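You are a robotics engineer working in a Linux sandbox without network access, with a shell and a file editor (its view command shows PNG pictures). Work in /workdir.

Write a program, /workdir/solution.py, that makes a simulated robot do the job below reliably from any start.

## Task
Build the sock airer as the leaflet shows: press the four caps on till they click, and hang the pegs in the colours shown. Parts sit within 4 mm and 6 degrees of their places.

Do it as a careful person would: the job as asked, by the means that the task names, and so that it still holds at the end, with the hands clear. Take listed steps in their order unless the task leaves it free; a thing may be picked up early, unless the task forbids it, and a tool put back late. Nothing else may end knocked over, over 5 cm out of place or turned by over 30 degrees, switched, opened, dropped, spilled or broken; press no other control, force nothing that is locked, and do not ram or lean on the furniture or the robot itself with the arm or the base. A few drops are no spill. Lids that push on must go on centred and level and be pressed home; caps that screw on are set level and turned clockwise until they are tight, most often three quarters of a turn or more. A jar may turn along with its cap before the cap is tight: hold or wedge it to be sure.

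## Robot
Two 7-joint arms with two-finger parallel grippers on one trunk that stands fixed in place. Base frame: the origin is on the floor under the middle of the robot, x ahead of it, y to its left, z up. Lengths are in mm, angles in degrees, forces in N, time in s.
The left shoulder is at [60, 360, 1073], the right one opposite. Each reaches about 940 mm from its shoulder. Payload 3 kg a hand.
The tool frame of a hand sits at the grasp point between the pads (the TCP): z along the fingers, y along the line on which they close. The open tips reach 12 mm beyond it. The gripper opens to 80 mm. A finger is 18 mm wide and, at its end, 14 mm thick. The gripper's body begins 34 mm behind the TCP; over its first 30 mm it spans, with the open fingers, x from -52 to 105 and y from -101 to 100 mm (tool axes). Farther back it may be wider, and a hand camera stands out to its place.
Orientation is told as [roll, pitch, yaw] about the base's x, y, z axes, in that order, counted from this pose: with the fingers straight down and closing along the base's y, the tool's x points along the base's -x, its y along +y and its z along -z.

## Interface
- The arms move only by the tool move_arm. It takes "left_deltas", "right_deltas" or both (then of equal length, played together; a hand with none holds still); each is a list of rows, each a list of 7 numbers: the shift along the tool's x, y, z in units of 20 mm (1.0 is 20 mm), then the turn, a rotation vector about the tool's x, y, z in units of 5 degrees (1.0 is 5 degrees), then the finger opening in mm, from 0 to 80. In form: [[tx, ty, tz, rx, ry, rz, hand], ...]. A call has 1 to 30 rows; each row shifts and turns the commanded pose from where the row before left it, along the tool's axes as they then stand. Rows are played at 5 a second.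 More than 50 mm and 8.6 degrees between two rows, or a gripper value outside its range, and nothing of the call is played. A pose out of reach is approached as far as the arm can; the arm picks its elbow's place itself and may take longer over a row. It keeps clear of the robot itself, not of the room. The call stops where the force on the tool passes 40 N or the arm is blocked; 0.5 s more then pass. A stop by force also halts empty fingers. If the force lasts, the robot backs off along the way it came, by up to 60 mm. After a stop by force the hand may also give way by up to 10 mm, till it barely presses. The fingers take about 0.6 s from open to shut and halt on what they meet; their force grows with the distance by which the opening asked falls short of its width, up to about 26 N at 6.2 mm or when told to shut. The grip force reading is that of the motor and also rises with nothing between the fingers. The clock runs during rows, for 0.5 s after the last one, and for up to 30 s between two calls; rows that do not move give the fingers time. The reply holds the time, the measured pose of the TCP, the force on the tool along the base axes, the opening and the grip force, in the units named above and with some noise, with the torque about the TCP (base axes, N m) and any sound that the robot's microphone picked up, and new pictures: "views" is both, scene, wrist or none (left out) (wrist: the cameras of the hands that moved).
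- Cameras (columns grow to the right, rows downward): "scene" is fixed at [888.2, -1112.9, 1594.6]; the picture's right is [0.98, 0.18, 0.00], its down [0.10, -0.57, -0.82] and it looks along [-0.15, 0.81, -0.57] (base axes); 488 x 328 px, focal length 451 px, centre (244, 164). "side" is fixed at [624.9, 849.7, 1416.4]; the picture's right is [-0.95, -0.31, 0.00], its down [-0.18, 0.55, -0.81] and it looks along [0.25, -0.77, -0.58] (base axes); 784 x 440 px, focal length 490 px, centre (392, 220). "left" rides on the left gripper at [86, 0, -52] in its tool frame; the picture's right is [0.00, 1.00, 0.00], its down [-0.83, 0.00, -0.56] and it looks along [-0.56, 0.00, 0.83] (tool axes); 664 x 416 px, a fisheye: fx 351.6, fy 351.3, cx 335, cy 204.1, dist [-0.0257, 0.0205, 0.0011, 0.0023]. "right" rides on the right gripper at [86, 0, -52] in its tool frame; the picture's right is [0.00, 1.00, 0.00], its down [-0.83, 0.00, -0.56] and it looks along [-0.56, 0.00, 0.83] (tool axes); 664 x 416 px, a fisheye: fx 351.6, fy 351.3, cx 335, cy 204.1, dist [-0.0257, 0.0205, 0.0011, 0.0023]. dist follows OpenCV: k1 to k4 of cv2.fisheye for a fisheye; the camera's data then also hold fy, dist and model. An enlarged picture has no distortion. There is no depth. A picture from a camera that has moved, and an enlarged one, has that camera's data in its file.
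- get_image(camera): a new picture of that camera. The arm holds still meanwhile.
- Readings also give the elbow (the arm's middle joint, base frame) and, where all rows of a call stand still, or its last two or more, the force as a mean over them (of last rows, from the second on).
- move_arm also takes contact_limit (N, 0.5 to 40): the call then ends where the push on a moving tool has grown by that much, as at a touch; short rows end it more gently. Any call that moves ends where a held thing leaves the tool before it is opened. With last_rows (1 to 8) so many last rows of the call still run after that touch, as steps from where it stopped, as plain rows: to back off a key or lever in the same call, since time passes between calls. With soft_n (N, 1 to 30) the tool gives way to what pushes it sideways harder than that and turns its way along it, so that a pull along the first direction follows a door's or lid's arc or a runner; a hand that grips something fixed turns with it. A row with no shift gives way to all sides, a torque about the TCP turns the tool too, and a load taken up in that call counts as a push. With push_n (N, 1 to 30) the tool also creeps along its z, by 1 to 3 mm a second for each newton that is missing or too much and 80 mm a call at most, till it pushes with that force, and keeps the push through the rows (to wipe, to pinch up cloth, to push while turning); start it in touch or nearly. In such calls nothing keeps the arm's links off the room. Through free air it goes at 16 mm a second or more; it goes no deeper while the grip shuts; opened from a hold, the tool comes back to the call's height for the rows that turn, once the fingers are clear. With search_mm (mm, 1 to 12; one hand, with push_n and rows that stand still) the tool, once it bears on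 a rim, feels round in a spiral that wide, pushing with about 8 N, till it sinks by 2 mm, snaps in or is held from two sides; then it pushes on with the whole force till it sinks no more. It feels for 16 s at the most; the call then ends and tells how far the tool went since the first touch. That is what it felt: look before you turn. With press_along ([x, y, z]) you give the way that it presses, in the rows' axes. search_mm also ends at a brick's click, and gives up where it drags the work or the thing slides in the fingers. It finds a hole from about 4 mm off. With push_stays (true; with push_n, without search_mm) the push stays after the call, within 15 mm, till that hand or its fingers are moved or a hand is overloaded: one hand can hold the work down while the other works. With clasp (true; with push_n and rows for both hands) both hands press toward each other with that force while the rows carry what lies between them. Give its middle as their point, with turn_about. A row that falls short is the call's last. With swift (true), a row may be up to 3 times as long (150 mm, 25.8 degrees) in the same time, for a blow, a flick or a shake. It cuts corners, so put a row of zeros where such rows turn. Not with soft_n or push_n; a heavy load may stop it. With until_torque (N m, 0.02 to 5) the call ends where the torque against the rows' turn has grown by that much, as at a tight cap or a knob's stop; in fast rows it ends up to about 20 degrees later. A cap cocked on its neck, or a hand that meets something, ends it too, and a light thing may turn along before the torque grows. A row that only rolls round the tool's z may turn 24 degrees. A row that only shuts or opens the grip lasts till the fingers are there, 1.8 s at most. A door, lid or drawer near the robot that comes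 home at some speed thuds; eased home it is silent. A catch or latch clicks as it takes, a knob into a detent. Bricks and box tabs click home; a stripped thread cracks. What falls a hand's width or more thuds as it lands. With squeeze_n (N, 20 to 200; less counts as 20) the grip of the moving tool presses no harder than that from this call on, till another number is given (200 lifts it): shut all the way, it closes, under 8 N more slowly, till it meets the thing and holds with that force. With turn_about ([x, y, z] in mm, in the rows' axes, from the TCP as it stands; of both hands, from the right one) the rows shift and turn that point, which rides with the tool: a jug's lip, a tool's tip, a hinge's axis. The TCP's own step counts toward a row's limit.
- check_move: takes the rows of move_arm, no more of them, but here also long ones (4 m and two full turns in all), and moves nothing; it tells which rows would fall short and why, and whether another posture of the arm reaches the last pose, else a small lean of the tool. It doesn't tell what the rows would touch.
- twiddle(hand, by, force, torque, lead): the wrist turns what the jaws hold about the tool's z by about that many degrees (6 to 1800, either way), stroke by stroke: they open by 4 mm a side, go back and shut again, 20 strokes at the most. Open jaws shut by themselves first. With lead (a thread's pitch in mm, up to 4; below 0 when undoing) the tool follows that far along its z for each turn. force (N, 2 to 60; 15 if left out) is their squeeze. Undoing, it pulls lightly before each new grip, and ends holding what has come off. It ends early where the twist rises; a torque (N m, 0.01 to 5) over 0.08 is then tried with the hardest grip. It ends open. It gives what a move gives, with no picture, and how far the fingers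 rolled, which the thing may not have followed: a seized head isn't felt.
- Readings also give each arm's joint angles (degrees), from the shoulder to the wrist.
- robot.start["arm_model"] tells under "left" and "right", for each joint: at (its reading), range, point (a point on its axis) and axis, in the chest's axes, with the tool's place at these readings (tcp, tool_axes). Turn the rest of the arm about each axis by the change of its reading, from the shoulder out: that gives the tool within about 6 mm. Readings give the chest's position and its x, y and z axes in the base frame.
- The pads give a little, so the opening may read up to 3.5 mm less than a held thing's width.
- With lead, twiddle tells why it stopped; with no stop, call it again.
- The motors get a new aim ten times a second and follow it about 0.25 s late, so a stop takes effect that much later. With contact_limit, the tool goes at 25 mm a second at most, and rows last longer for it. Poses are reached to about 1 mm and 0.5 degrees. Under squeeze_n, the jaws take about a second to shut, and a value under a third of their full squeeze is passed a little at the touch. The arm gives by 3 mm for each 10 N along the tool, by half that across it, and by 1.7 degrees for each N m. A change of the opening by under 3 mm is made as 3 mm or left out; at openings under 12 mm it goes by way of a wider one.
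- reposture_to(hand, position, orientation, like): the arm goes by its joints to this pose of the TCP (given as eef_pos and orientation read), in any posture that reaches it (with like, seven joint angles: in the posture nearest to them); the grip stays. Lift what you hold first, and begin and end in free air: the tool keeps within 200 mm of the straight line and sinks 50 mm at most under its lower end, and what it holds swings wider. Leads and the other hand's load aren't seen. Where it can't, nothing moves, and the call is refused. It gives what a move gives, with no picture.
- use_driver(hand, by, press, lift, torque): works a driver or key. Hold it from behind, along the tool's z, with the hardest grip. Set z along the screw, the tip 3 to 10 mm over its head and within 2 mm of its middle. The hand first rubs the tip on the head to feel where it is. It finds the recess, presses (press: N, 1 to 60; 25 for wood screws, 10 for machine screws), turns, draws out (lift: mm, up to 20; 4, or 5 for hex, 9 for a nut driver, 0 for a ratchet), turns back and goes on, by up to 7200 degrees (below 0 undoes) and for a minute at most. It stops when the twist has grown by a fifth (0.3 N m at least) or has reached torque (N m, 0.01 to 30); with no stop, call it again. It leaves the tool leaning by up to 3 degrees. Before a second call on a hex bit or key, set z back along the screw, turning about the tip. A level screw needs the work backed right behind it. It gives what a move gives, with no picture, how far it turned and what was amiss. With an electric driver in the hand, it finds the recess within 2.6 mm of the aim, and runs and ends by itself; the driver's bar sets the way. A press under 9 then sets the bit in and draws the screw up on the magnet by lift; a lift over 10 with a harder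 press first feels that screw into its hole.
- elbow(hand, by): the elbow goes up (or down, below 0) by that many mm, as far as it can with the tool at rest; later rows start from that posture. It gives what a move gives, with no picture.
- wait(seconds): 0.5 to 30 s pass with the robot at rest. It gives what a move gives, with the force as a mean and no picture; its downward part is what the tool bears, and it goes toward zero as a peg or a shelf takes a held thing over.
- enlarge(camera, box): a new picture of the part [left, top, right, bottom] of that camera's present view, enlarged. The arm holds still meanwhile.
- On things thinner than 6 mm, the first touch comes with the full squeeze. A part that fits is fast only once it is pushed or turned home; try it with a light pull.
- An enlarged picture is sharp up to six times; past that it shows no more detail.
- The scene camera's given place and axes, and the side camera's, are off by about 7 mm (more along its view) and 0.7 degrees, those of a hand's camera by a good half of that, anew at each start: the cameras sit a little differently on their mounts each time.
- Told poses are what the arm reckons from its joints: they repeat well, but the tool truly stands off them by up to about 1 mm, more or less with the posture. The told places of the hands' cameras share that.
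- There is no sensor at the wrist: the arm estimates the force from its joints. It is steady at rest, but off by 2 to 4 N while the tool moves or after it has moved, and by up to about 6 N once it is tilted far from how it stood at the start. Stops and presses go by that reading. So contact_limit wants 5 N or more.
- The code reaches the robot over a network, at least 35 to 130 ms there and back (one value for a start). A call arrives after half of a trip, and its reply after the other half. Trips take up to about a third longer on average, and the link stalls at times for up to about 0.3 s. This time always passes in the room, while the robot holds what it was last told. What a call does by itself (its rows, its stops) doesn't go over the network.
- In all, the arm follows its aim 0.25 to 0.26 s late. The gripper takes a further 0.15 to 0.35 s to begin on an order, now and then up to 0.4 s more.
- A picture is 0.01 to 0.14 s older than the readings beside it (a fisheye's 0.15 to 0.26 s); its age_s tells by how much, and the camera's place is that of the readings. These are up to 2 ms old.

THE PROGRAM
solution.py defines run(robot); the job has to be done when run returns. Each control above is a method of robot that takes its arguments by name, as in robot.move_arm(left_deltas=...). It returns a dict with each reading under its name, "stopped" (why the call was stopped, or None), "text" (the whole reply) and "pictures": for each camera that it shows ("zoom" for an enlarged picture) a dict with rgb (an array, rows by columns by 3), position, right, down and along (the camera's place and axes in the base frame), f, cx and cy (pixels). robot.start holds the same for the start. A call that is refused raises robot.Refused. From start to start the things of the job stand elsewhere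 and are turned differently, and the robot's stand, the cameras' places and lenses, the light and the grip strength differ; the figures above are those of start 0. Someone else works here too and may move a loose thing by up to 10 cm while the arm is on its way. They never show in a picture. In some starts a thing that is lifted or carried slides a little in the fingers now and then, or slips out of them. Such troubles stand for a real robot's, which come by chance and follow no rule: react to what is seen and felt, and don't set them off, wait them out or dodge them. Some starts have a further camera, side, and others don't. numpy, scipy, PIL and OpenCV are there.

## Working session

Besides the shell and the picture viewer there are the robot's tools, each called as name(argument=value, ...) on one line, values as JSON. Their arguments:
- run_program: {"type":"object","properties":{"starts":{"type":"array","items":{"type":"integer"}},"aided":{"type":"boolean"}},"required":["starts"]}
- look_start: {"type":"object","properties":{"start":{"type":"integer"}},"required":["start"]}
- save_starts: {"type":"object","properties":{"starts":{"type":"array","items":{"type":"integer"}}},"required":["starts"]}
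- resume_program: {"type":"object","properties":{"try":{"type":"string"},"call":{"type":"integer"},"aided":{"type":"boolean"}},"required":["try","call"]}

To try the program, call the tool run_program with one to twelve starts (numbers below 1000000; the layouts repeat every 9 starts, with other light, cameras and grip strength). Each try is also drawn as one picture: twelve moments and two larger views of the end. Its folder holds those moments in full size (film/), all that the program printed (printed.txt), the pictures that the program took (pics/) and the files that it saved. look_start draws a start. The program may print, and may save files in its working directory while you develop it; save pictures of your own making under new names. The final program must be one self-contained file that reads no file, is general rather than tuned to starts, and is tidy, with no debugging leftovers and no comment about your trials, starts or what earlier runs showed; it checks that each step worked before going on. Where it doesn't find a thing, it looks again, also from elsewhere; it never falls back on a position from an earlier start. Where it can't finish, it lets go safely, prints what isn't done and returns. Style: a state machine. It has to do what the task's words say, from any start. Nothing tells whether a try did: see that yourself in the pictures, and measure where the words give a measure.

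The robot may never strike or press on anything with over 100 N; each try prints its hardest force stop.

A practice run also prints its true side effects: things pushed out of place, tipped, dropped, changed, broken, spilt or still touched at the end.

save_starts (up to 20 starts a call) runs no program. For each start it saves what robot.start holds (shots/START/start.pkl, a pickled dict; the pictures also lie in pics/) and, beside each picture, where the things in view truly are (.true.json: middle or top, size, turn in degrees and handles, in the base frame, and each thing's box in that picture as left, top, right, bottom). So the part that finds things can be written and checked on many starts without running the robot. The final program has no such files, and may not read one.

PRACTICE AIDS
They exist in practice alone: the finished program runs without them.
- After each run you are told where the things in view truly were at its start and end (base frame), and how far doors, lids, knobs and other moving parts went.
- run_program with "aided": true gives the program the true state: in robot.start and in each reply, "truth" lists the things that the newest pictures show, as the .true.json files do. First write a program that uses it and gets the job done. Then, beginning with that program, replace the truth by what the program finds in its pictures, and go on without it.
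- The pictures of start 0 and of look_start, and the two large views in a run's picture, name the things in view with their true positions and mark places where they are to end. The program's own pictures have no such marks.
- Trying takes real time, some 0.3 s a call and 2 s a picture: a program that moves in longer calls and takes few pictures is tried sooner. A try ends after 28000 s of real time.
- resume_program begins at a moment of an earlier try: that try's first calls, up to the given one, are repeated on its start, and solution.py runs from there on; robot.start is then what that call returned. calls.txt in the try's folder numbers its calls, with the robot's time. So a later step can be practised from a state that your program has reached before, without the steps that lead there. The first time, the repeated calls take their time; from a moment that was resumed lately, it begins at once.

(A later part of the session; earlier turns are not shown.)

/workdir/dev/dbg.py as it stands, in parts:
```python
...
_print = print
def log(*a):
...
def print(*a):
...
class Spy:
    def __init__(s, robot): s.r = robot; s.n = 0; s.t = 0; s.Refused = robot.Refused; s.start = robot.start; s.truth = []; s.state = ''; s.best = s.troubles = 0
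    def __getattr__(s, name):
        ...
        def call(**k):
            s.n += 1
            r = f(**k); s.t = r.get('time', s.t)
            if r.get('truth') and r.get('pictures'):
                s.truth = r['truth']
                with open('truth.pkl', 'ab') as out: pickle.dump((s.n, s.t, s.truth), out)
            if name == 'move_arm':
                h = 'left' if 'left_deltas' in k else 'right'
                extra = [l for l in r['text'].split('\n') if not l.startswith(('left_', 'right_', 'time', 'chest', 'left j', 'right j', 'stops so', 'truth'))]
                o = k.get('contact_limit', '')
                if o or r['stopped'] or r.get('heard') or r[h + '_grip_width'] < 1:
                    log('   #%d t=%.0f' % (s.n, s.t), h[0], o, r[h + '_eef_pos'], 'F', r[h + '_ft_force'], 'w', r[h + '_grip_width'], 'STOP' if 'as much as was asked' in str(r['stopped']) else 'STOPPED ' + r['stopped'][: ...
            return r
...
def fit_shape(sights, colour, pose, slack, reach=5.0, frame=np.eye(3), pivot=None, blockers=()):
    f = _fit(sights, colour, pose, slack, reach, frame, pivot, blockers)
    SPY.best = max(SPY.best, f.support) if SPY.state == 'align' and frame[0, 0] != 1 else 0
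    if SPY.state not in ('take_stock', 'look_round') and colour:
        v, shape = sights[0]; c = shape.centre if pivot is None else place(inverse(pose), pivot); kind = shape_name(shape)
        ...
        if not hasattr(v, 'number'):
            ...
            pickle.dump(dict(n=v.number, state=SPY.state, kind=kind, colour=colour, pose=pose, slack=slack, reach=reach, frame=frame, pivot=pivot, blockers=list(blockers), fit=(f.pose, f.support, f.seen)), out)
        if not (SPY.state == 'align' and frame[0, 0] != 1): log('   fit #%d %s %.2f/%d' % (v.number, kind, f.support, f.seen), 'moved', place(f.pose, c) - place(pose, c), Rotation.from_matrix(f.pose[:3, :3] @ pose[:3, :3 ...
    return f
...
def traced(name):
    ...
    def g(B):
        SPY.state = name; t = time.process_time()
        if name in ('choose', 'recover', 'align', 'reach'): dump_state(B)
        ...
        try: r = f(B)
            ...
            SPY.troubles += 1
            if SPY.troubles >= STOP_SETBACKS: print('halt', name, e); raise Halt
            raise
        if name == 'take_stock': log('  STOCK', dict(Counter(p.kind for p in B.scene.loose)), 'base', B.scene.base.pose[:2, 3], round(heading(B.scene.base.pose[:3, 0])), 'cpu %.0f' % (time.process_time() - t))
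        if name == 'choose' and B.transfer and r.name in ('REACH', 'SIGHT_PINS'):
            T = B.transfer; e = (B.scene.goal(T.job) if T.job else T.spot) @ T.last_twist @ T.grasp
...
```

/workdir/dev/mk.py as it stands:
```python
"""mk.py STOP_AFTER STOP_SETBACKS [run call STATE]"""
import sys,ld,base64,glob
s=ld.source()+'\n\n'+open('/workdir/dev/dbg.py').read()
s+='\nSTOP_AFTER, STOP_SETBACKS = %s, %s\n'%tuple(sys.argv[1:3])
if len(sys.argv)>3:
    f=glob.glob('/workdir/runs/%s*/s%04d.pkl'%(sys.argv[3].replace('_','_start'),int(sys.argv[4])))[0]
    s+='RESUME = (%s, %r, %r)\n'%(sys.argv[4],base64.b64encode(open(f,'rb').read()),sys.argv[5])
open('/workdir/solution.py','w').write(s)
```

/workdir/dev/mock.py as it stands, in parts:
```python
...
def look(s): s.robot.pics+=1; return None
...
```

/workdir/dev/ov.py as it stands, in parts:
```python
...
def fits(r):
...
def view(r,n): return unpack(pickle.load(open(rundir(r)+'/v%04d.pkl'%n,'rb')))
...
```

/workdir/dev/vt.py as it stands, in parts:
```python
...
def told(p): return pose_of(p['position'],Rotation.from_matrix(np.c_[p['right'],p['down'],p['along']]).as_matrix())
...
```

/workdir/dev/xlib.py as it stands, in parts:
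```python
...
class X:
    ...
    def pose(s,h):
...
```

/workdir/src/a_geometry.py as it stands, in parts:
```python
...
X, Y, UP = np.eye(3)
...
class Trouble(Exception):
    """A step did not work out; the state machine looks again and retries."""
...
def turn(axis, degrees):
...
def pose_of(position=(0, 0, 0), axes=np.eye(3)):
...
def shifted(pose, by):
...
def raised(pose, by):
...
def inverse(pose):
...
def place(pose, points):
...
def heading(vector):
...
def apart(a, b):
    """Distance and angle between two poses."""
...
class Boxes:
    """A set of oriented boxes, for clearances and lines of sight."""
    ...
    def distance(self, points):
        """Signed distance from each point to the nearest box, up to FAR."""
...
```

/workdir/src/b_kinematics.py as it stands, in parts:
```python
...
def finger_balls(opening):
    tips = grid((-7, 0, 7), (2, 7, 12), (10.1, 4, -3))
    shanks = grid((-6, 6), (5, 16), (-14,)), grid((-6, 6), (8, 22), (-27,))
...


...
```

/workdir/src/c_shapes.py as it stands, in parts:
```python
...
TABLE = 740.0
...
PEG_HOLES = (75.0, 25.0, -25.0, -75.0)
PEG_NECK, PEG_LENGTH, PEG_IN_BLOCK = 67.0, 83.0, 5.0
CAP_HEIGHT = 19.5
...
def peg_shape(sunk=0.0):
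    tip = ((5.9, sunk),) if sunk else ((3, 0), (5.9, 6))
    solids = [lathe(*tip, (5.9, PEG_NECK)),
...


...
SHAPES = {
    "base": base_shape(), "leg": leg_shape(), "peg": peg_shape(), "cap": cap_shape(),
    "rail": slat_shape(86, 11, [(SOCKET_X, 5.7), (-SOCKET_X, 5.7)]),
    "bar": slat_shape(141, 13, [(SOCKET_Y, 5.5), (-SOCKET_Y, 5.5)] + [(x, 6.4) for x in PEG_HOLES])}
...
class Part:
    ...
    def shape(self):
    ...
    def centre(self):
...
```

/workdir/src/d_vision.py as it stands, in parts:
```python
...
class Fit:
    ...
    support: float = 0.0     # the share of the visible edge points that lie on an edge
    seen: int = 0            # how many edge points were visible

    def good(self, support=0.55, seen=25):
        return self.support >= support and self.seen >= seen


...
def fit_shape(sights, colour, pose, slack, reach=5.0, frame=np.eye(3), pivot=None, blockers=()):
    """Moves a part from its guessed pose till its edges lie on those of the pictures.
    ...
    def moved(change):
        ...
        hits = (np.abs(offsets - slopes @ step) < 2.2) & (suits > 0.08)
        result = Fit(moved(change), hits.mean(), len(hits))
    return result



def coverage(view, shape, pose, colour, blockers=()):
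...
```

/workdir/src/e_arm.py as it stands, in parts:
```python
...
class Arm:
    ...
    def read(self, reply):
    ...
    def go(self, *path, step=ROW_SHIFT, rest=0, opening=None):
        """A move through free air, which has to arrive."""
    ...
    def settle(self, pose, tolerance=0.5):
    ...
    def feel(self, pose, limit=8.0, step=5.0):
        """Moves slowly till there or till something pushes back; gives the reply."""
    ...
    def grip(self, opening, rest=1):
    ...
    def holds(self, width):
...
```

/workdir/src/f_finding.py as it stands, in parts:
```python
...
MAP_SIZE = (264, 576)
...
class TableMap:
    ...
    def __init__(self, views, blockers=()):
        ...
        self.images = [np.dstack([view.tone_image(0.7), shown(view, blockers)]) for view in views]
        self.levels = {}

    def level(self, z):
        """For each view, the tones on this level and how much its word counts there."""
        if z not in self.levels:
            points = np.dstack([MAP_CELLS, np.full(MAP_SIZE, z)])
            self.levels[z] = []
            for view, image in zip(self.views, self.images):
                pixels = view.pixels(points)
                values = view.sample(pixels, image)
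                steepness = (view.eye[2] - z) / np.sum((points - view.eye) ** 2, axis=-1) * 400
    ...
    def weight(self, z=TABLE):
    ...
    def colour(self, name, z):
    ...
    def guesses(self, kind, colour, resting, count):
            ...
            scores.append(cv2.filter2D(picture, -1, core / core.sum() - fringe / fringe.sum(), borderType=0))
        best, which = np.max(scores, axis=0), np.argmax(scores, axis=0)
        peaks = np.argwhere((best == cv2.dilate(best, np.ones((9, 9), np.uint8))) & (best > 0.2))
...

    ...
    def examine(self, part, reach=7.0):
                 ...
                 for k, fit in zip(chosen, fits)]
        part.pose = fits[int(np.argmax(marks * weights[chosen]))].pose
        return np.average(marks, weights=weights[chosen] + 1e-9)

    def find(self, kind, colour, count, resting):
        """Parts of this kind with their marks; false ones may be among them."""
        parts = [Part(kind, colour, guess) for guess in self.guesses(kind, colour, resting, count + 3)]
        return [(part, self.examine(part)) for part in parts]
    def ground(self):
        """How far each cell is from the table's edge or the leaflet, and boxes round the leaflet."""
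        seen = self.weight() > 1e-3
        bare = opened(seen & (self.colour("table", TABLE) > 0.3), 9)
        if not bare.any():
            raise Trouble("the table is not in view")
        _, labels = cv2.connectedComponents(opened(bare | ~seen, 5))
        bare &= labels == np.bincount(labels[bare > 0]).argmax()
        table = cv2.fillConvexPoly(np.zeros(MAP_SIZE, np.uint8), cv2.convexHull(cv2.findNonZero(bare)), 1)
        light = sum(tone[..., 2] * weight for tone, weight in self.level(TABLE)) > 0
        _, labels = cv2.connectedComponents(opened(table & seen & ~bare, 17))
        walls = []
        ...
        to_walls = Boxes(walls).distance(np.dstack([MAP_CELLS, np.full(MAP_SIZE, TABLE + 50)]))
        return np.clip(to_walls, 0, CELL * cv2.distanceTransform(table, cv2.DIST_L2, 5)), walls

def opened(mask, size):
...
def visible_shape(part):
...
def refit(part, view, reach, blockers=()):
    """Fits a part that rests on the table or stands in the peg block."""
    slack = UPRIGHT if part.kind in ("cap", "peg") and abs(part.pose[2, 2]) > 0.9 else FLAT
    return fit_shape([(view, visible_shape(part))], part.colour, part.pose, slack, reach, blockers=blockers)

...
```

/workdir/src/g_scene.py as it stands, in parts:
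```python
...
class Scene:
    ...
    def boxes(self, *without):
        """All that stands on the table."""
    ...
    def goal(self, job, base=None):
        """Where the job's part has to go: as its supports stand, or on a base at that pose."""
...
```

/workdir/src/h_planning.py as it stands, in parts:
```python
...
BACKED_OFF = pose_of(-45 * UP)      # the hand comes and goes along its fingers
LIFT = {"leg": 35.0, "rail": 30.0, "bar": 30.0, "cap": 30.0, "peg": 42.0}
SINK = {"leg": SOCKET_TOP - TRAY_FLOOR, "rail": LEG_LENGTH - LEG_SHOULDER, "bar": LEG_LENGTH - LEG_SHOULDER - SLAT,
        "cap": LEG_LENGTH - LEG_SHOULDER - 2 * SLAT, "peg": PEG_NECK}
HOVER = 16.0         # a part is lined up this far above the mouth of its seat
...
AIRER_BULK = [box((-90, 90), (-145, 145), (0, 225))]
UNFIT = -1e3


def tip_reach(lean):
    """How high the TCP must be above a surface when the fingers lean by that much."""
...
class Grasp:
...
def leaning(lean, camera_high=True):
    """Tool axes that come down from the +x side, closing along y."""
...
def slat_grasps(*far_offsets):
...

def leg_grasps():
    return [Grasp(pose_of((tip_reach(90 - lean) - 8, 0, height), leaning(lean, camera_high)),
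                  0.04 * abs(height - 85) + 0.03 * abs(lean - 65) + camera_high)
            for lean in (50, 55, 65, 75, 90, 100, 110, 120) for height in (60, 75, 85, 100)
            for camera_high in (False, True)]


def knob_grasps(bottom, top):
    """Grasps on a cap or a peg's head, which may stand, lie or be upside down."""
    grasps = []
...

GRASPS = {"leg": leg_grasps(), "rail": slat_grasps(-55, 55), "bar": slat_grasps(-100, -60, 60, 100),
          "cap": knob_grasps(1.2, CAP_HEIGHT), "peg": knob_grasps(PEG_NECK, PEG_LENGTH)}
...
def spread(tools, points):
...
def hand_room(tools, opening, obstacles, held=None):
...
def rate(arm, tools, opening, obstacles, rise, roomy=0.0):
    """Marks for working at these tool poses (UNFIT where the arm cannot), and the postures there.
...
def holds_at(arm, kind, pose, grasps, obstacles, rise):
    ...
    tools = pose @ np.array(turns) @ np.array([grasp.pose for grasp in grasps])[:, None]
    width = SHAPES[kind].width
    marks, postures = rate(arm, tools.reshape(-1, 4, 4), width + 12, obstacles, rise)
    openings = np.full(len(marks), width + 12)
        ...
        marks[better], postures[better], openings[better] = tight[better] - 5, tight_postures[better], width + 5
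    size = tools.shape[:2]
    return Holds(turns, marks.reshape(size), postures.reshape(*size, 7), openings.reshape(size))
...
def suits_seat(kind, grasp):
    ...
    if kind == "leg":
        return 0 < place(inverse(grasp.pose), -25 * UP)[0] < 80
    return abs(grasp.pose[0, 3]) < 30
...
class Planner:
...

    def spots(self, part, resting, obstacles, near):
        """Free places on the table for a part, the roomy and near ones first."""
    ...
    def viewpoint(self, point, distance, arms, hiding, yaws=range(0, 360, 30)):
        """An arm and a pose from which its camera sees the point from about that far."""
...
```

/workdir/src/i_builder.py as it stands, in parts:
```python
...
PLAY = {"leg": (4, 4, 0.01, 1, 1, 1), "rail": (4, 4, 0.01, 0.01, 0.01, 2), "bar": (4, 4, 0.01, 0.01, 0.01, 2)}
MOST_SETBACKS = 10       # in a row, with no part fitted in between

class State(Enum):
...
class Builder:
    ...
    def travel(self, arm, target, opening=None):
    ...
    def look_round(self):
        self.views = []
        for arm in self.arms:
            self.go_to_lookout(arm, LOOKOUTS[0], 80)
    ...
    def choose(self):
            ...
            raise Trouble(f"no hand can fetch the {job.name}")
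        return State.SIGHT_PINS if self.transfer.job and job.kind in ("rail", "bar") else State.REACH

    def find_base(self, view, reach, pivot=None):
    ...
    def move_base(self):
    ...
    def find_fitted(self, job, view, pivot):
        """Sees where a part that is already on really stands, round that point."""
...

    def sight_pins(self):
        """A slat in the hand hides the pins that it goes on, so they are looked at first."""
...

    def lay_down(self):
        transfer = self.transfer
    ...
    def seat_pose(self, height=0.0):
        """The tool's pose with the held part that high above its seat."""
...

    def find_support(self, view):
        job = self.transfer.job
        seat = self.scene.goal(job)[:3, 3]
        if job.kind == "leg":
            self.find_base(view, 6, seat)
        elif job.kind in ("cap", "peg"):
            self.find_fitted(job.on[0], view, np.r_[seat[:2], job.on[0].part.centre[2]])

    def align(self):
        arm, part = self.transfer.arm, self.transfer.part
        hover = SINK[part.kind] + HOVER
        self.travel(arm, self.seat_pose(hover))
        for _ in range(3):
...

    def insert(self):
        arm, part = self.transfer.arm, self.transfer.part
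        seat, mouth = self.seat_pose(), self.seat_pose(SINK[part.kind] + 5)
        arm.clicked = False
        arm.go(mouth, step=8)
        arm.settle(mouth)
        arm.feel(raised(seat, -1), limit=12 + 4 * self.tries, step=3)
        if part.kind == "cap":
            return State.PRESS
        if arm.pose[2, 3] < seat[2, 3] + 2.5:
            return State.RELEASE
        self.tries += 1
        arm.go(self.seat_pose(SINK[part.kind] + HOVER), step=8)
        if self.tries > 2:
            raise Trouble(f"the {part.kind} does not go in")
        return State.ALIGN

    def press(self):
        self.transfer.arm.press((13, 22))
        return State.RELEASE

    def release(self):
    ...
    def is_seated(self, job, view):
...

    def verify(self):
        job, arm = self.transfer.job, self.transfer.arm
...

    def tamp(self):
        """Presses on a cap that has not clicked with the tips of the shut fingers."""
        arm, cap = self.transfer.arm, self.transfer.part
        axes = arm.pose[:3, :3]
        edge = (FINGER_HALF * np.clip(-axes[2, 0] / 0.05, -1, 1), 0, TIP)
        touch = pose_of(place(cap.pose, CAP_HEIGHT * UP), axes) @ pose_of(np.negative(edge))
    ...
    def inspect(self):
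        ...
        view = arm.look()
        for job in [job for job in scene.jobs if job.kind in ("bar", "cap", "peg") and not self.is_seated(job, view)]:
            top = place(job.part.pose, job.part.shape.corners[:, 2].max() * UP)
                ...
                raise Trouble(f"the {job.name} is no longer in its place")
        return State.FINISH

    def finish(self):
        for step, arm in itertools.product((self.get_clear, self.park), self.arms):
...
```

View /workdir/view/a.png

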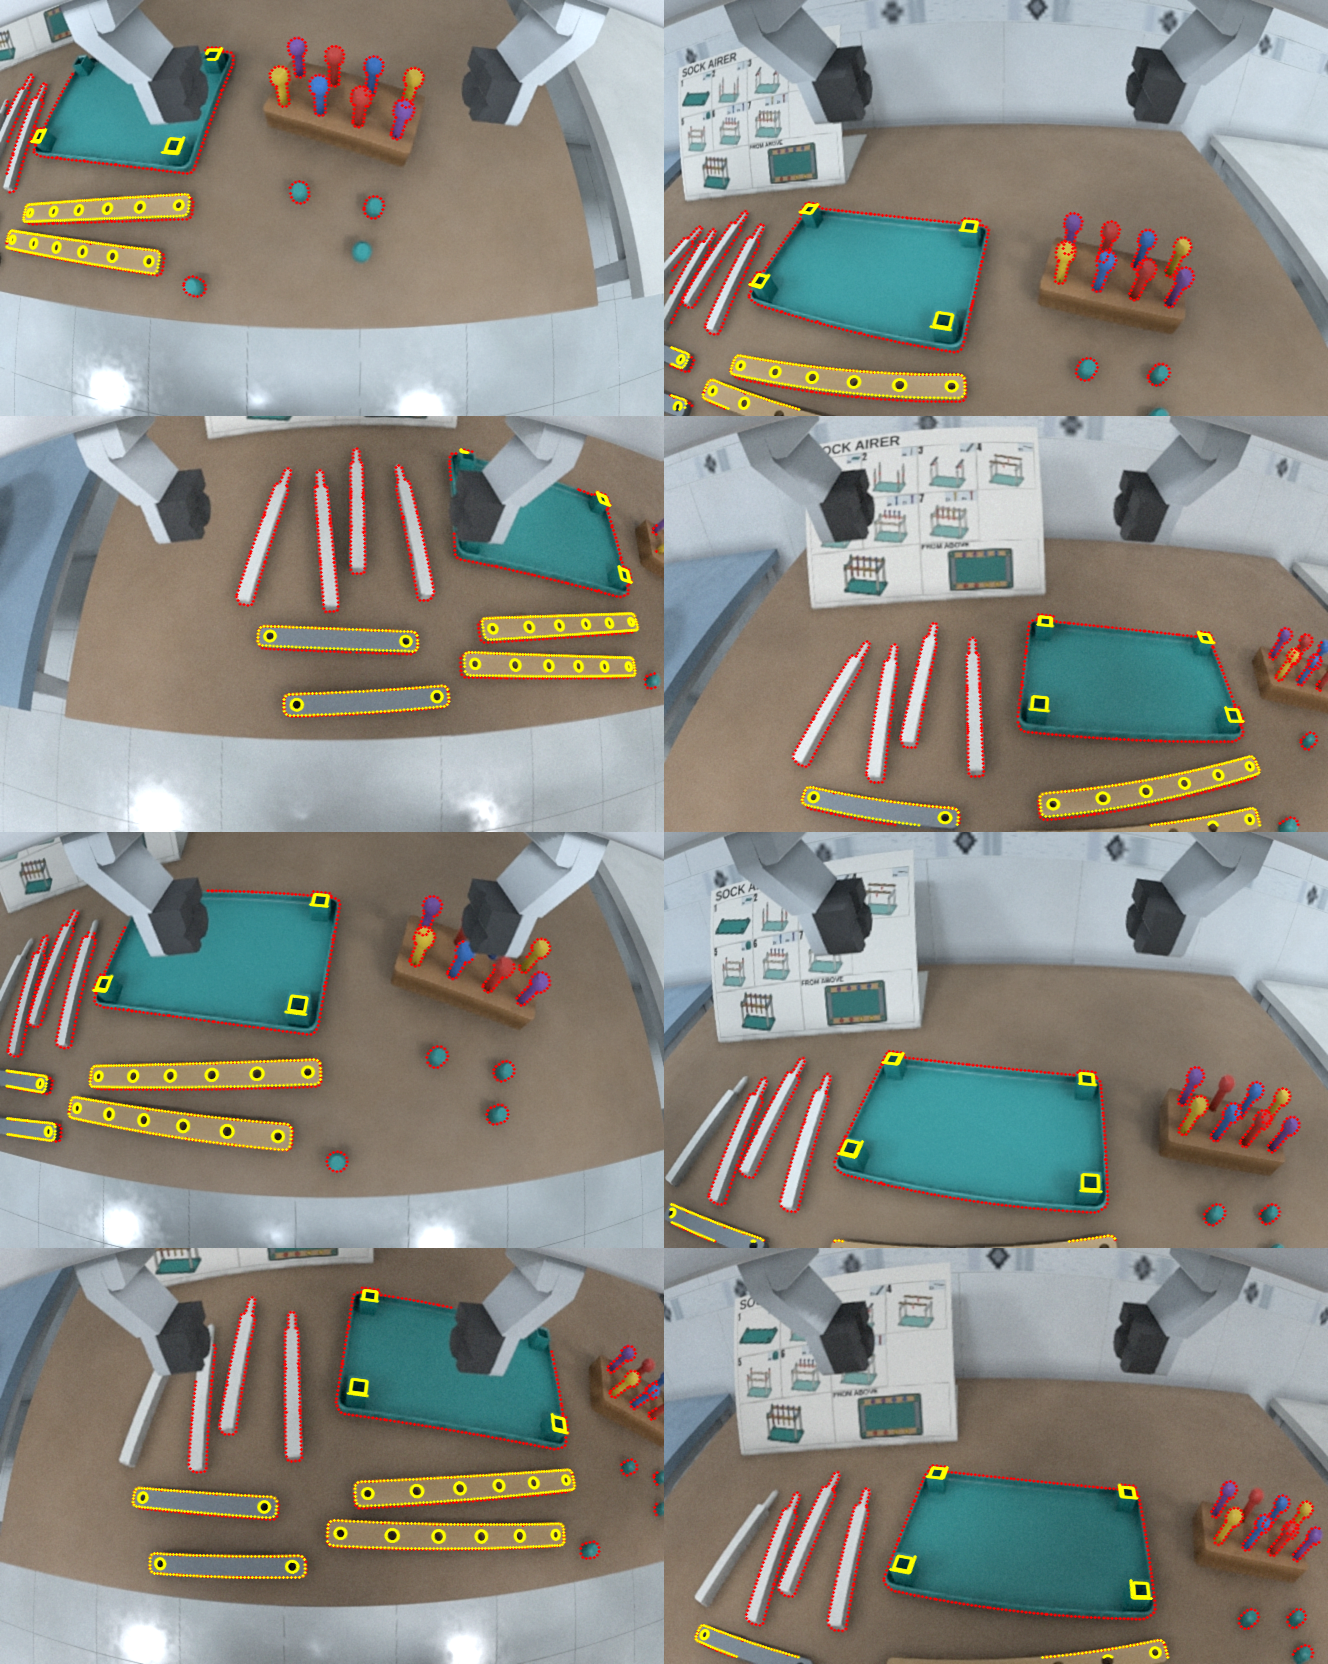

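```bash
cd /workdir; cp -r src src_ctx4; python3 - <<'E'
import re
def sub(f,a,b,n=1):
    s=open('src/'+f).read(); assert s.count(a)>=1,(f,a); assert n!=1 or s.count(a)==1,(f,a,s.count(a)); open('src/'+f,'w').write(s.replace(a,b))
sub('c_shapes.py','67.0, 83.0, 5.0','68.0, 84.0, 4.0')
sub('c_shapes.py','((3, 0), (5.9, 6))','((3.2, 0), (5, 4), (5.9, 9))')
sub('b_kinematics.py','(2, 7, 12), (10.1, 4, -3)','(2, 7, 12.4), (10.1, 4, -3)')
# weakest direction
sub('d_vision.py','''    seen: int = 0            # how many edge points were visible
''','''    seen: int = 0            # how many edge points were visible
    ends: float = 0.0        # the support among the points that fix the part along the frame's x
''')
sub('d_vision.py','''        result = Fit(moved(change), hits.mean(), len(hits))
    return result


''','''        result = Fit(moved(change), hits.mean(), len(hits), np.average(hits, weights=slopes[:, 0] ** 4 + 1e-9))
    return result

''')
sub('f_finding.py','''    return fit_shape([(view, visible_shape(part))], part.colour, part.pose, slack, reach, blockers=blockers)''',
'''    lengthwise = turn(UP, heading(part.pose[:3, part.shape.axis]))
    return fit_shape([(view, visible_shape(part))], part.colour, part.pose, slack, reach, lengthwise, blockers=blockers)''')
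# survey
sub('f_finding.py','''        self.levels = {}

''','''        self.levels = {}
        self.seen = self.weight() > 1e-3
        self.bare = opened(self.seen & (self.colour("table", TABLE) > 0.3), 9)
        if not self.bare.any():
            raise Trouble("the table is not in view")
        _, labels = cv2.connectedComponents(opened(self.bare | ~self.seen, 5))
        self.bare &= labels == np.bincount(labels[self.bare > 0]).argmax()
        self.table = cv2.fillConvexPoly(np.zeros(MAP_SIZE, np.uint8), cv2.convexHull(cv2.findNonZero(self.bare)), 1)

''')
sub('f_finding.py','''        seen = self.weight() > 1e-3
        bare = opened(seen & (self.colour("table", TABLE) > 0.3), 9)
        if not bare.any():
            raise Trouble("the table is not in view")
        _, labels = cv2.connectedComponents(opened(bare | ~seen, 5))
        bare &= labels == np.bincount(labels[bare > 0]).argmax()
        table = cv2.fillConvexPoly(np.zeros(MAP_SIZE, np.uint8), cv2.convexHull(cv2.findNonZero(bare)), 1)
''','')
sub('f_finding.py','opened(table & seen & ~bare, 17)','opened(self.table & self.seen & ~self.bare, 17)')
sub('f_finding.py','cv2.distanceTransform(table, cv2.DIST_L2, 5)','cv2.distanceTransform(self.table, cv2.DIST_L2, 5)')
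sub('f_finding.py','best, which = np.max(scores, axis=0), np.argmax','best, which = np.max(scores, axis=0) * self.table, np.argmax')
sub('f_finding.py','resting, count + 3)','resting, count + 4)')
sub('f_finding.py','''        part.pose = fits[int(np.argmax(marks * weights[chosen]))].pose
        return np.average(marks, weights=weights[chosen] + 1e-9)''','''        weights = weights[chosen] * [fit.seen for fit in fits] + 1e-9
        part.pose = fits[int(np.argmax(marks * weights))].pose
        return np.average(marks, weights=weights)''')
E
cd dev; cat > t7.py <<'E'
exec(open('/workdir/dev/ov.py').read().split("if __name__")[0])
R={}
for r in ('017_2','017_4','017_5','017_6','017_7'):
    for f in fits(r):
        if f['state']=='reach' and f['kind'] in('leg','rail','bar'):
            v=view(r,f['n']); row=[]
            for s in (0,-50,-25,-12,12,25,50):
                p=Part(f['kind'],f['colour'],f['fit'][0]); a=p.pose[:3,p.shape.axis]; p.pose=shifted(p.pose,s*a); ft=refit(p,v,7,f['blockers'])
                ok=apart(ft.pose,f['fit'][0])[0]<3
                row.append((ft.support,ft.ends) if s==0 or not ok else (0,0))
            R.setdefault(f['kind'],[]).append(row)
for k,a in R.items():
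    a=np.array(a); print(k,len(a),'true support min %.2f ends'%a[:,0,0].min(),np.sort(a[:,0,1])[:6]); w=a[:,1:].reshape(-1,2); w=w[w[:,0]>.55]; print('  false pass',len(w),'of',a[:,1:,0].size,'ends',np.sort(w[:,1])[::-1][:12],'supp',np.sort(w[:,0])[::-1][:5])
E
python3 t7.py; python3 t6.py 017_6:20 017_6:30 | grep 017
```

```text
bar 14 true support min 0.96 ends [0.93 0.96 0.96 0.97 0.98 1.  ]
  false pass 49 of 84 ends [1.   0.99 0.99 0.99 0.99 0.98 0.98 0.98 0.98 0.98 0.98 0.97] supp [0.92 0.92 0.91 0.9  0.9 ]
leg 29 true support min 0.91 ends [0.44 0.81 0.92 0.94 0.94 0.95]
  false pass 127 of 174 ends [0.98 0.61 0.55 0.54 0.45 0.44 0.42 0.39 0.34 0.31 0.25 0.24] supp [0.95 0.95 0.94 0.94 0.94]
rail 4 true support min 0.99 ends [1. 1. 1. 1.]
  false pass 16 of 24 ends [0.79 0.51 0.25 0.25 0.23 0.23 0.19 0.17 0.02 0.01 0.01 0.01] supp [0.87 0.86 0.85 0.83 0.81]
017_6:20 []
017_6:30 []
```

```bash
cd /workdir; cat > dev/ed.py <<'E'
def sub(f,a,b,n=1):
    s=open('/workdir/src/'+f).read(); assert s.count(a)>=1,(f,a); assert n!=1 or s.count(a)==1,(f,a,s.count(a)); open('/workdir/src/'+f,'w').write(s.replace(a,b))
def span(f,start,end,b):
    """replace from start up to (not including) end"""
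    s=open('/workdir/src/'+f).read(); assert s.count(start)==1,(f,start,s.count(start)); i=s.index(start); j=s.index(end,i+1) if end else len(s); open('/workdir/src/'+f,'w').write(s[:i]+b+s[j:])
E
cd dev; python3 - <<'E'
from ed import *
H,I='h_planning.py','i_builder.py'
span(H,'    width = SHAPES[kind].width\n    marks, postures = rate(arm, tools.reshape','    size = tools.shape[:2]','''    count = len(grasps) * len(turns)
    marks, postures, openings = np.full(count, UNFIT), np.zeros((count, 7)), np.zeros(count)
    for slack, cost in JAW_SLACKS:
        if marks.max() < 27:
            opening = SHAPES[kind].width + slack
            tried, tried_postures = rate(arm, tools.reshape(-1, 4, 4), opening, obstacles, rise)
            better = tried - cost > marks
            marks[better], postures[better], openings[better] = tried[better] - cost, tried_postures[better], opening
''')
sub(H,'UNFIT = -1e3\n','JAW_SLACKS = ((12, 0), (6, 4), (3, 10))      # how much wider than a part the fingers open, and at what cost\nUNFIT = -1e3\n')
span(H,'def leg_grasps','def knob_grasps','''def leg_grasps():
    near_middle = itertools.product((50, 55, 65, 75, 90, 100, 110, 120), (60, 75, 85, 100))
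    return [Grasp(pose_of((tip_reach(90 - lean) - 8, 0, height), leaning(lean, camera_high)),
                  0.04 * abs(height - 85) + 0.03 * abs(lean - 65) + camera_high + 5.0 * (abs(height - 85) > 30))
            for lean, height in [*near_middle, *itertools.product((70, 90, 110), (12, 35, 130, 162))]
            for camera_high in (False, True)]


''')
sub(H,'''        return 0 < place(inverse(grasp.pose), -25 * UP)[0] < 80''','''        return 0 < place(inverse(grasp.pose), -25 * UP)[0] < 80 and 55 < grasp.pose[2, 3] < 105''')
sub(H,'slat_grasps(-100, -60, 60, 100)','slat_grasps(-120, -100, -60, 60, 100, 120)')

sub(I,'SIGHT_PINS','SIGHT_SEAT',0)
sub(I,'''job.kind in ("rail", "bar") else State.REACH''','''job.kind in ("leg", "rail", "bar") else State.REACH''')
sub(I,'''        self.views = []
        for arm in self.arms:''','''        self.views = self.views if self.searches else []
        for arm in self.arms:''')
span(I,'    def sight_pins','    def lay_down','''    def look_at(self, point, distance, arms, part):
        arm, tool = self.planner.viewpoint(point, distance, arms, self.scene.boxes(part))
        self.travel(arm, tool)
        return arm.look()

    def sight_seat(self):
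        """A leg or slat in the hand spoils the view of its seat, so that is looked at first."""
        job, arms = self.transfer.job, [self.transfer.arm]
        if job.kind == "leg":
            mouth = place(self.scene.goal(job), SINK["leg"] * UP)
            self.find_base(self.look_at(mouth, 150, arms, self.scene.base), 6, mouth)
        for support in job.on:
            pin = self.scene.pin(job, support.part)
            self.find_fitted(support, self.look_at(pin, 150, arms, support.part), pin)
        return State.REACH

    # ---- fetching a part

    def reach(self):
        transfer, scene = self.transfer, self.scene
        arm, part = transfer.arm, transfer.part
        self.travel(arm, transfer.pick @ BACKED_OFF, transfer.first_opening)
        view = arm.look()
        fit = refit(part, view, 7, scene.boxes(part))
        is_long = part.kind in ("leg", "rail", "bar")
        if not (fit.good(0.5) if self.setbacks else fit.good(0.7) and (fit.ends > 0.4 or not is_long)):
            raise Trouble(f"the {part.kind} is not where it was")
        part.pose = fit.pose
        for other in scene.loose:
            if other is not part and hand_room(transfer.pick, transfer.first_opening, Boxes(other.boxes)) < 6:
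                fit = refit(other, view, 4, scene.boxes(other))
                other.pose = fit.pose if fit.good(0.7) else other.pose
        transfer.first_opening = self.planner.roomiest_opening(transfer)
        return State.GRASP

    def grasp(self):
        transfer = self.transfer
        arm, part = transfer.arm, transfer.part
        for aside in (0, 1.3, -1.3):
            pick = transfer.pick @ pose_of(aside * Y)
            arm.go(pick @ pose_of(-25 * UP), step=14, rest=2, opening=transfer.first_opening)
            arm.settle(pick @ pose_of(-25 * UP))
            if not arm.feel(pick)["stopped"]:
                break
        else:
            raise Trouble(f"the fingers met something beside the {part.kind}")
        arm.settle(pick)
        arm.grip(0)
        if not arm.holds(part.shape.width):
            raise Trouble(f"the fingers missed the {part.kind}")
        transfer.origin = part.pose = part.pose @ transfer.first_twist
        arm.load, arm.hold = part, inverse(transfer.first_twist @ transfer.grasp) @ transfer.first_twist
        arm.go(raised(arm.pose, LIFT[part.kind]), step=14)
        self.tries = 0
        return State.ALIGN if transfer.job else State.LAY_DOWN

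''')
sub(I,'''arm.load, arm.hold = part, inverse(transfer.first_twist @ transfer.grasp) @ transfer.first_twist''','''arm.load, arm.hold = part, pose_of(aside * Y) @ inverse(arm.pose) @ part.pose''')
sub(H,'''    def spots(self''','''    def roomiest_opening(self, transfer):
        """The opening that keeps the fingers farthest from both the part and its neighbours."""
        width, obstacles = transfer.part.shape.width, Boxes(self.scene.boxes(transfer.part))
        rooms = {width + slack: min(slack / 2, (obstacles.distance(spread(transfer.pick, fingers[:, :3])) - fingers[:, 3]).min())
                 for slack in (3, 4.5, 6, 9, 12) for fingers in [finger_balls(width + slack)]}
        opening = max(rooms, key=rooms.get)
        if rooms[opening] < -0.5:
            raise Trouble(f"there is no room for the fingers beside the {transfer.part.kind}")
        return opening

    def spots(self''')
span(I,'    def find_support','    def align','''    def find_support(self, view):
        job, base = self.transfer.job, self.scene.base
        seat = self.scene.goal(job)[:3, 3]
        if job.kind == "leg":
            # This view is too flat to tell how far off the socket is, so it counts sideways only.
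            before, side = base.pose, self.transfer.arm.pose[:3, 1]
            self.find_base(view, 6, seat)
            self.scene.move_base(shifted(before, side * (side @ (self.scene.goal(job)[:3, 3] - seat))))
        elif job.kind in ("cap", "peg"):
            self.find_fitted(job.on[0], view, np.r_[seat[:2], job.on[0].part.centre[2]])

''')
span(I,'    def insert','    def press','''    def insert(self):
        arm, part = self.transfer.arm, self.transfer.part
        seat = shifted(self.seat_pose(), HOPS[self.tries] * np.cross(arm.pose[:3, 1], UP))
        mouth = raised(seat, SINK[part.kind] + 5)
        arm.clicked = False
        arm.go(mouth, step=8)
        arm.settle(mouth)
        for limit in (12, 20):
            arm.feel(raised(seat, -1), limit, step=3)
            short = arm.pose[2, 3] - seat[2, 3]
            if short < (6 if part.kind == "cap" else 2.5):
                return State.PRESS if part.kind == "cap" else State.RELEASE
            if short > SINK[part.kind] - 9:
                break
        self.tries += 1
        arm.go(raised(seat, SINK[part.kind] + HOVER), step=8, rest=2)
        if self.tries == len(HOPS):
            raise Trouble(f"the {part.kind} does not go in")
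        return State.ALIGN

''')
sub(I,'MOST_SETBACKS =','HOPS = (0, 2.5, -2.5, 5, -5)      # tries at a seat, along the line of sight, where the camera is least sure\nMOST_SETBACKS =')
span(I,'    def verify','    def tamp','''    def confirm(self, job, view):
        """Checks that the job's part is in its place: in this view or, in doubt, from above."""
        part = job.part
        if not self.is_seated(job, view):
            top = place(part.pose, part.shape.corners[:, 2].max() * UP)
            if not self.is_seated(job, self.look_at(top, max(130, part.shape.corners[:, 0].max() * 1.5), self.arms, part)):
                job.part, job.done = None, False
                raise Trouble(f"the {job.name} is not in its place")

    def verify(self):
        job, arm = self.transfer.job, self.transfer.arm
        self.confirm(job, arm.look())
        if job.kind == "cap" and not arm.clicked:
            return State.TAMP
        job.done, self.setbacks = True, 0
        print("Fitted the", job.name)
        return State.CHOOSE

''')
sub(I,'''        axes = arm.pose[:3, :3]
        edge =''','''        if apart(arm.pose, self.seat_pose() @ BACKED_OFF)[0] > 10:
            self.travel(arm, self.seat_pose() @ BACKED_OFF)
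        axes = arm.pose[:3, :3]
        edge =''')
span(I,'        for job in [job for job in scene.jobs if job.kind in ("bar"','        return State.FINISH\n\n    def finish','''        for job in scene.jobs:
            if job.kind in ("bar", "cap", "peg"):
                self.confirm(job, view)
''')
E
sed -i "s/SIGHT_PINS/SIGHT_SEAT/" dbg.py mock.py dm.py; cat dm.py mock.py; (timeout 500 python3 dm.py 4 6 2>&1 | tail -12)
```

```text
exec(open('mock.py').read().split("if __name__")[0])
_r=Planner.route
def route(s,arm,target):
    try: return _r(s,arm,target)
    except Trouble:
        q,m=arm.kinematics.solve([target]); print('from',arm.pose[:3,3],arm.joints.round(),'to',target[:3,3],q.round(),m)
        ob=Boxes(s.scene.boxes(arm.load)); held=place(arm.hold, arm.load.shape.skin) if arm.load else None
        for P,j in((arm.pose,arm.joints),(target,q[0])):
            R=np.array([raised(P,r) for r in range(0,250,20)]); print(hand_room(R,arm.opening,ob,held).round(),arm.kinematics.solve(R,np.tile(j,(len(R),1)))[1].round())
        raise
Planner.route=route
for k in sys.argv[1:]: mock(int(k),True)
"""kinematic mock: no pictures, true poses"""
exec(open('vt.py').read())
import time,json,glob,copy
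COL={'far':('purple','purple','blue','blue'),'near':('red','red','yellow','yellow')}
class Mock:
    class Refused(Exception): pass
    def __init__(s,st): s.start=st; s.t=0; s.calls=0; s.pics=0; s.worst=99
    def move_arm(s,left_deltas=None,right_deltas=None,**kw):
        arm=s.B.arms[1 if left_deltas else 0]; rows=left_deltas or right_deltas; P=arm.pose; q=arm.joints[None]; s.calls+=1
        for r in rows:
            assert np.linalg.norm(r[:3])*20<=50 and np.linalg.norm(r[3:6])*5<=8.6
            P=P@pose_of(np.array(r[:3])*20,Rotation.from_rotvec(np.array(r[3:6])*5,degrees=True).as_matrix())
            q,m=arm.kinematics.solve([P],q,6)
            if m[0]<-6: print('   margin',arm.name,m,q.round(),P[:3,3])
        s.t+=len(rows)*.2+.5; g=rows[-1][6]
        if g==0: g=s.B.transfer.part.shape.width-.5
        n=arm.name
        return {'stopped':None,'heard':'snap',n+'_eef_pos':P[:3,3],n+'_orientation':Rotation.from_matrix(P[:3,:3]@FINGERS_DOWN).as_euler('xyz',degrees=True),n+'_joint angles':q[0],n+'_grip_width':g,n+'_ft_force':np.zeros(3)}
def fit_shape(sights,colour,pose,*a,**k): return Fit(pose,.9,200)
def look(s): s.robot.pics+=1; return None
Arm.look=look
LAY=pickle.load(open('layouts.pkl','rb'))
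def mock(k,quiet=False):
    st=pickle.load(open('/workdir/shots/%d/start.pkl'%k,'rb')); R=Mock(st); B=R.B=Builder(R); S=B.scene; L=LAY[k%9]
    S.jobs=leaflet_jobs(COL); S.base=Part(*L['base']); S.loose=[Part(*p) for p in L['loose']]; S.block,S.backdrop,S.ground=L['block'],L['backdrop'],L['ground']; B.stale=False
    state=State.CHOOSE; t0=time.time(); out=[]
    while state not in(State.DONE,State.LOOK_ROUND):
        t=time.time(); old=state
        try: state=getattr(B,state.name.lower())()
        except Trouble as e: print('TROUBLE',old,e); break
        if old is State.CHOOSE and state in(State.REACH,State.SIGHT_SEAT):
            T=B.transfer; p=T.pick; e=(S.goal(T.job) if T.job else T.spot)@T.last_twist@T.grasp
            d=lambda p:'(%d,%d) y%d l%d'%(*p[:2,3],heading(-p[:3,0]),np.degrees(np.arcsin(p[2,0])))
            out.append('%s %s %s -> %s %s m%d o%d/%d %.0fs'%(T.arm.name[0],T.part.kind,d(p),T.job.name if T.job else 'SPOT',d(e),T.mark,T.first_opening,T.last_opening,time.time()-t))
            if not quiet: print(out[-1])
    print('layout',k,'done',sum(j.done for j in S.jobs),'transfers',len(out),'sim %.0f s, calls %d, pics %d, cpu %.0f'%(R.t,R.calls,R.pics,time.time()-t0))
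    return B
import builtins
def print(*a,**k):
    if not str(a[0]).startswith('Fitted'): builtins.print(*a,**k,flush=True)
if __name__=='__main__':
    for k in sys.argv[1:]: B=mock(int(k),len(sys.argv)>2)
TROUBLE State.REACH the bar is not where it was
layout 4 done 0 transfers 1 sim 6 s, calls 2, pics 1, cpu 2
TROUBLE State.REACH the bar is not where it was
layout 6 done 0 transfers 2 sim 22 s, calls 11, pics 2, cpu 7
```

```bash
cd /workdir/dev; python3 - <<'E'
from ed import *
sub('h_planning.py','(3, 4.5, 6, 9, 12)','(3, 6, 9, 12)')
s=open('mock.py').read().replace('Fit(pose,.9,200)','Fit(pose,.9,200,.9)'); open('mock.py','w').write(s)
s=open('dbg.py').read()
s=s.replace("""            if name == 'move_arm':""","""                B = getattr(s, 'B', None) if 'B' in s.__dict__ else None
                if B and B.scene.jobs and B.scene.base and s.state != 'look_round':
                    for t in s.truth:
                        P = [p for p in B.scene.airer + B.scene.loose if p.kind in t['name'].split()[-1] and (p.kind != 'peg' or p.colour in t['name'])]
                        if P:
                            p = min(P, key=lambda p: np.linalg.norm(p.centre - t['centre'])); key = tuple(np.round(np.array(t['centre']) / 8))
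                            if np.linalg.norm(p.centre - t['centre']) > (2.5 if any(a.load is p for a in B.arms) else 7) and key not in s.told:
                                s.told.add(key); log('   !! #%d' % s.n, t['name'], 'is at', t['centre'], 'model', p.centre, 'HELD' if any(a.load is p for a in B.arms) else '')
            if name == 'move_arm':""")
s=s.replace("s.best = s.troubles = 0","s.best = s.troubles = 0; s.told = set()")
s=s.replace("SPY.state = name; t","SPY.state = name; SPY.B = B; t")
s=s.replace("'%s %.2f/%d'","'%s %.2f/%d'")
s=s.replace("log('   fit #%d %s %.2f/%d' % (v.number, kind, f.support, f.seen)","log('   fit #%d %s %.2f/%d e%.1f' % (v.number, kind, f.support, f.seen, f.ends)")
s=s.replace("print('halt', name, e); raise Halt","print('halt', name, e); raise Halt\n            _print('#%d' % SPY.n, end=' ')")
open('dbg.py','w').write(s)
E
(timeout 500 python3 dm.py 4 1 2>&1 | tail -12) & (timeout 500 python3 dm.py 6 8 2>&1 | tail -12); wait
```

```text
The airer is built.
layout 6 done 20 transfers 27 sim 589 s, calls 285, pics 82, cpu 64
The airer is built.
layout 8 done 20 transfers 26 sim 580 s, calls 277, pics 81, cpu 39
The airer is built.
layout 4 done 20 transfers 26 sim 588 s, calls 278, pics 81, cpu 50
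The airer is built.
layout 1 done 20 transfers 27 sim 594 s, calls 287, pics 82, cpu 55
```

```bash
cd /workdir/dev; python3 mk.py 99 8
```

```text
(no output)
```

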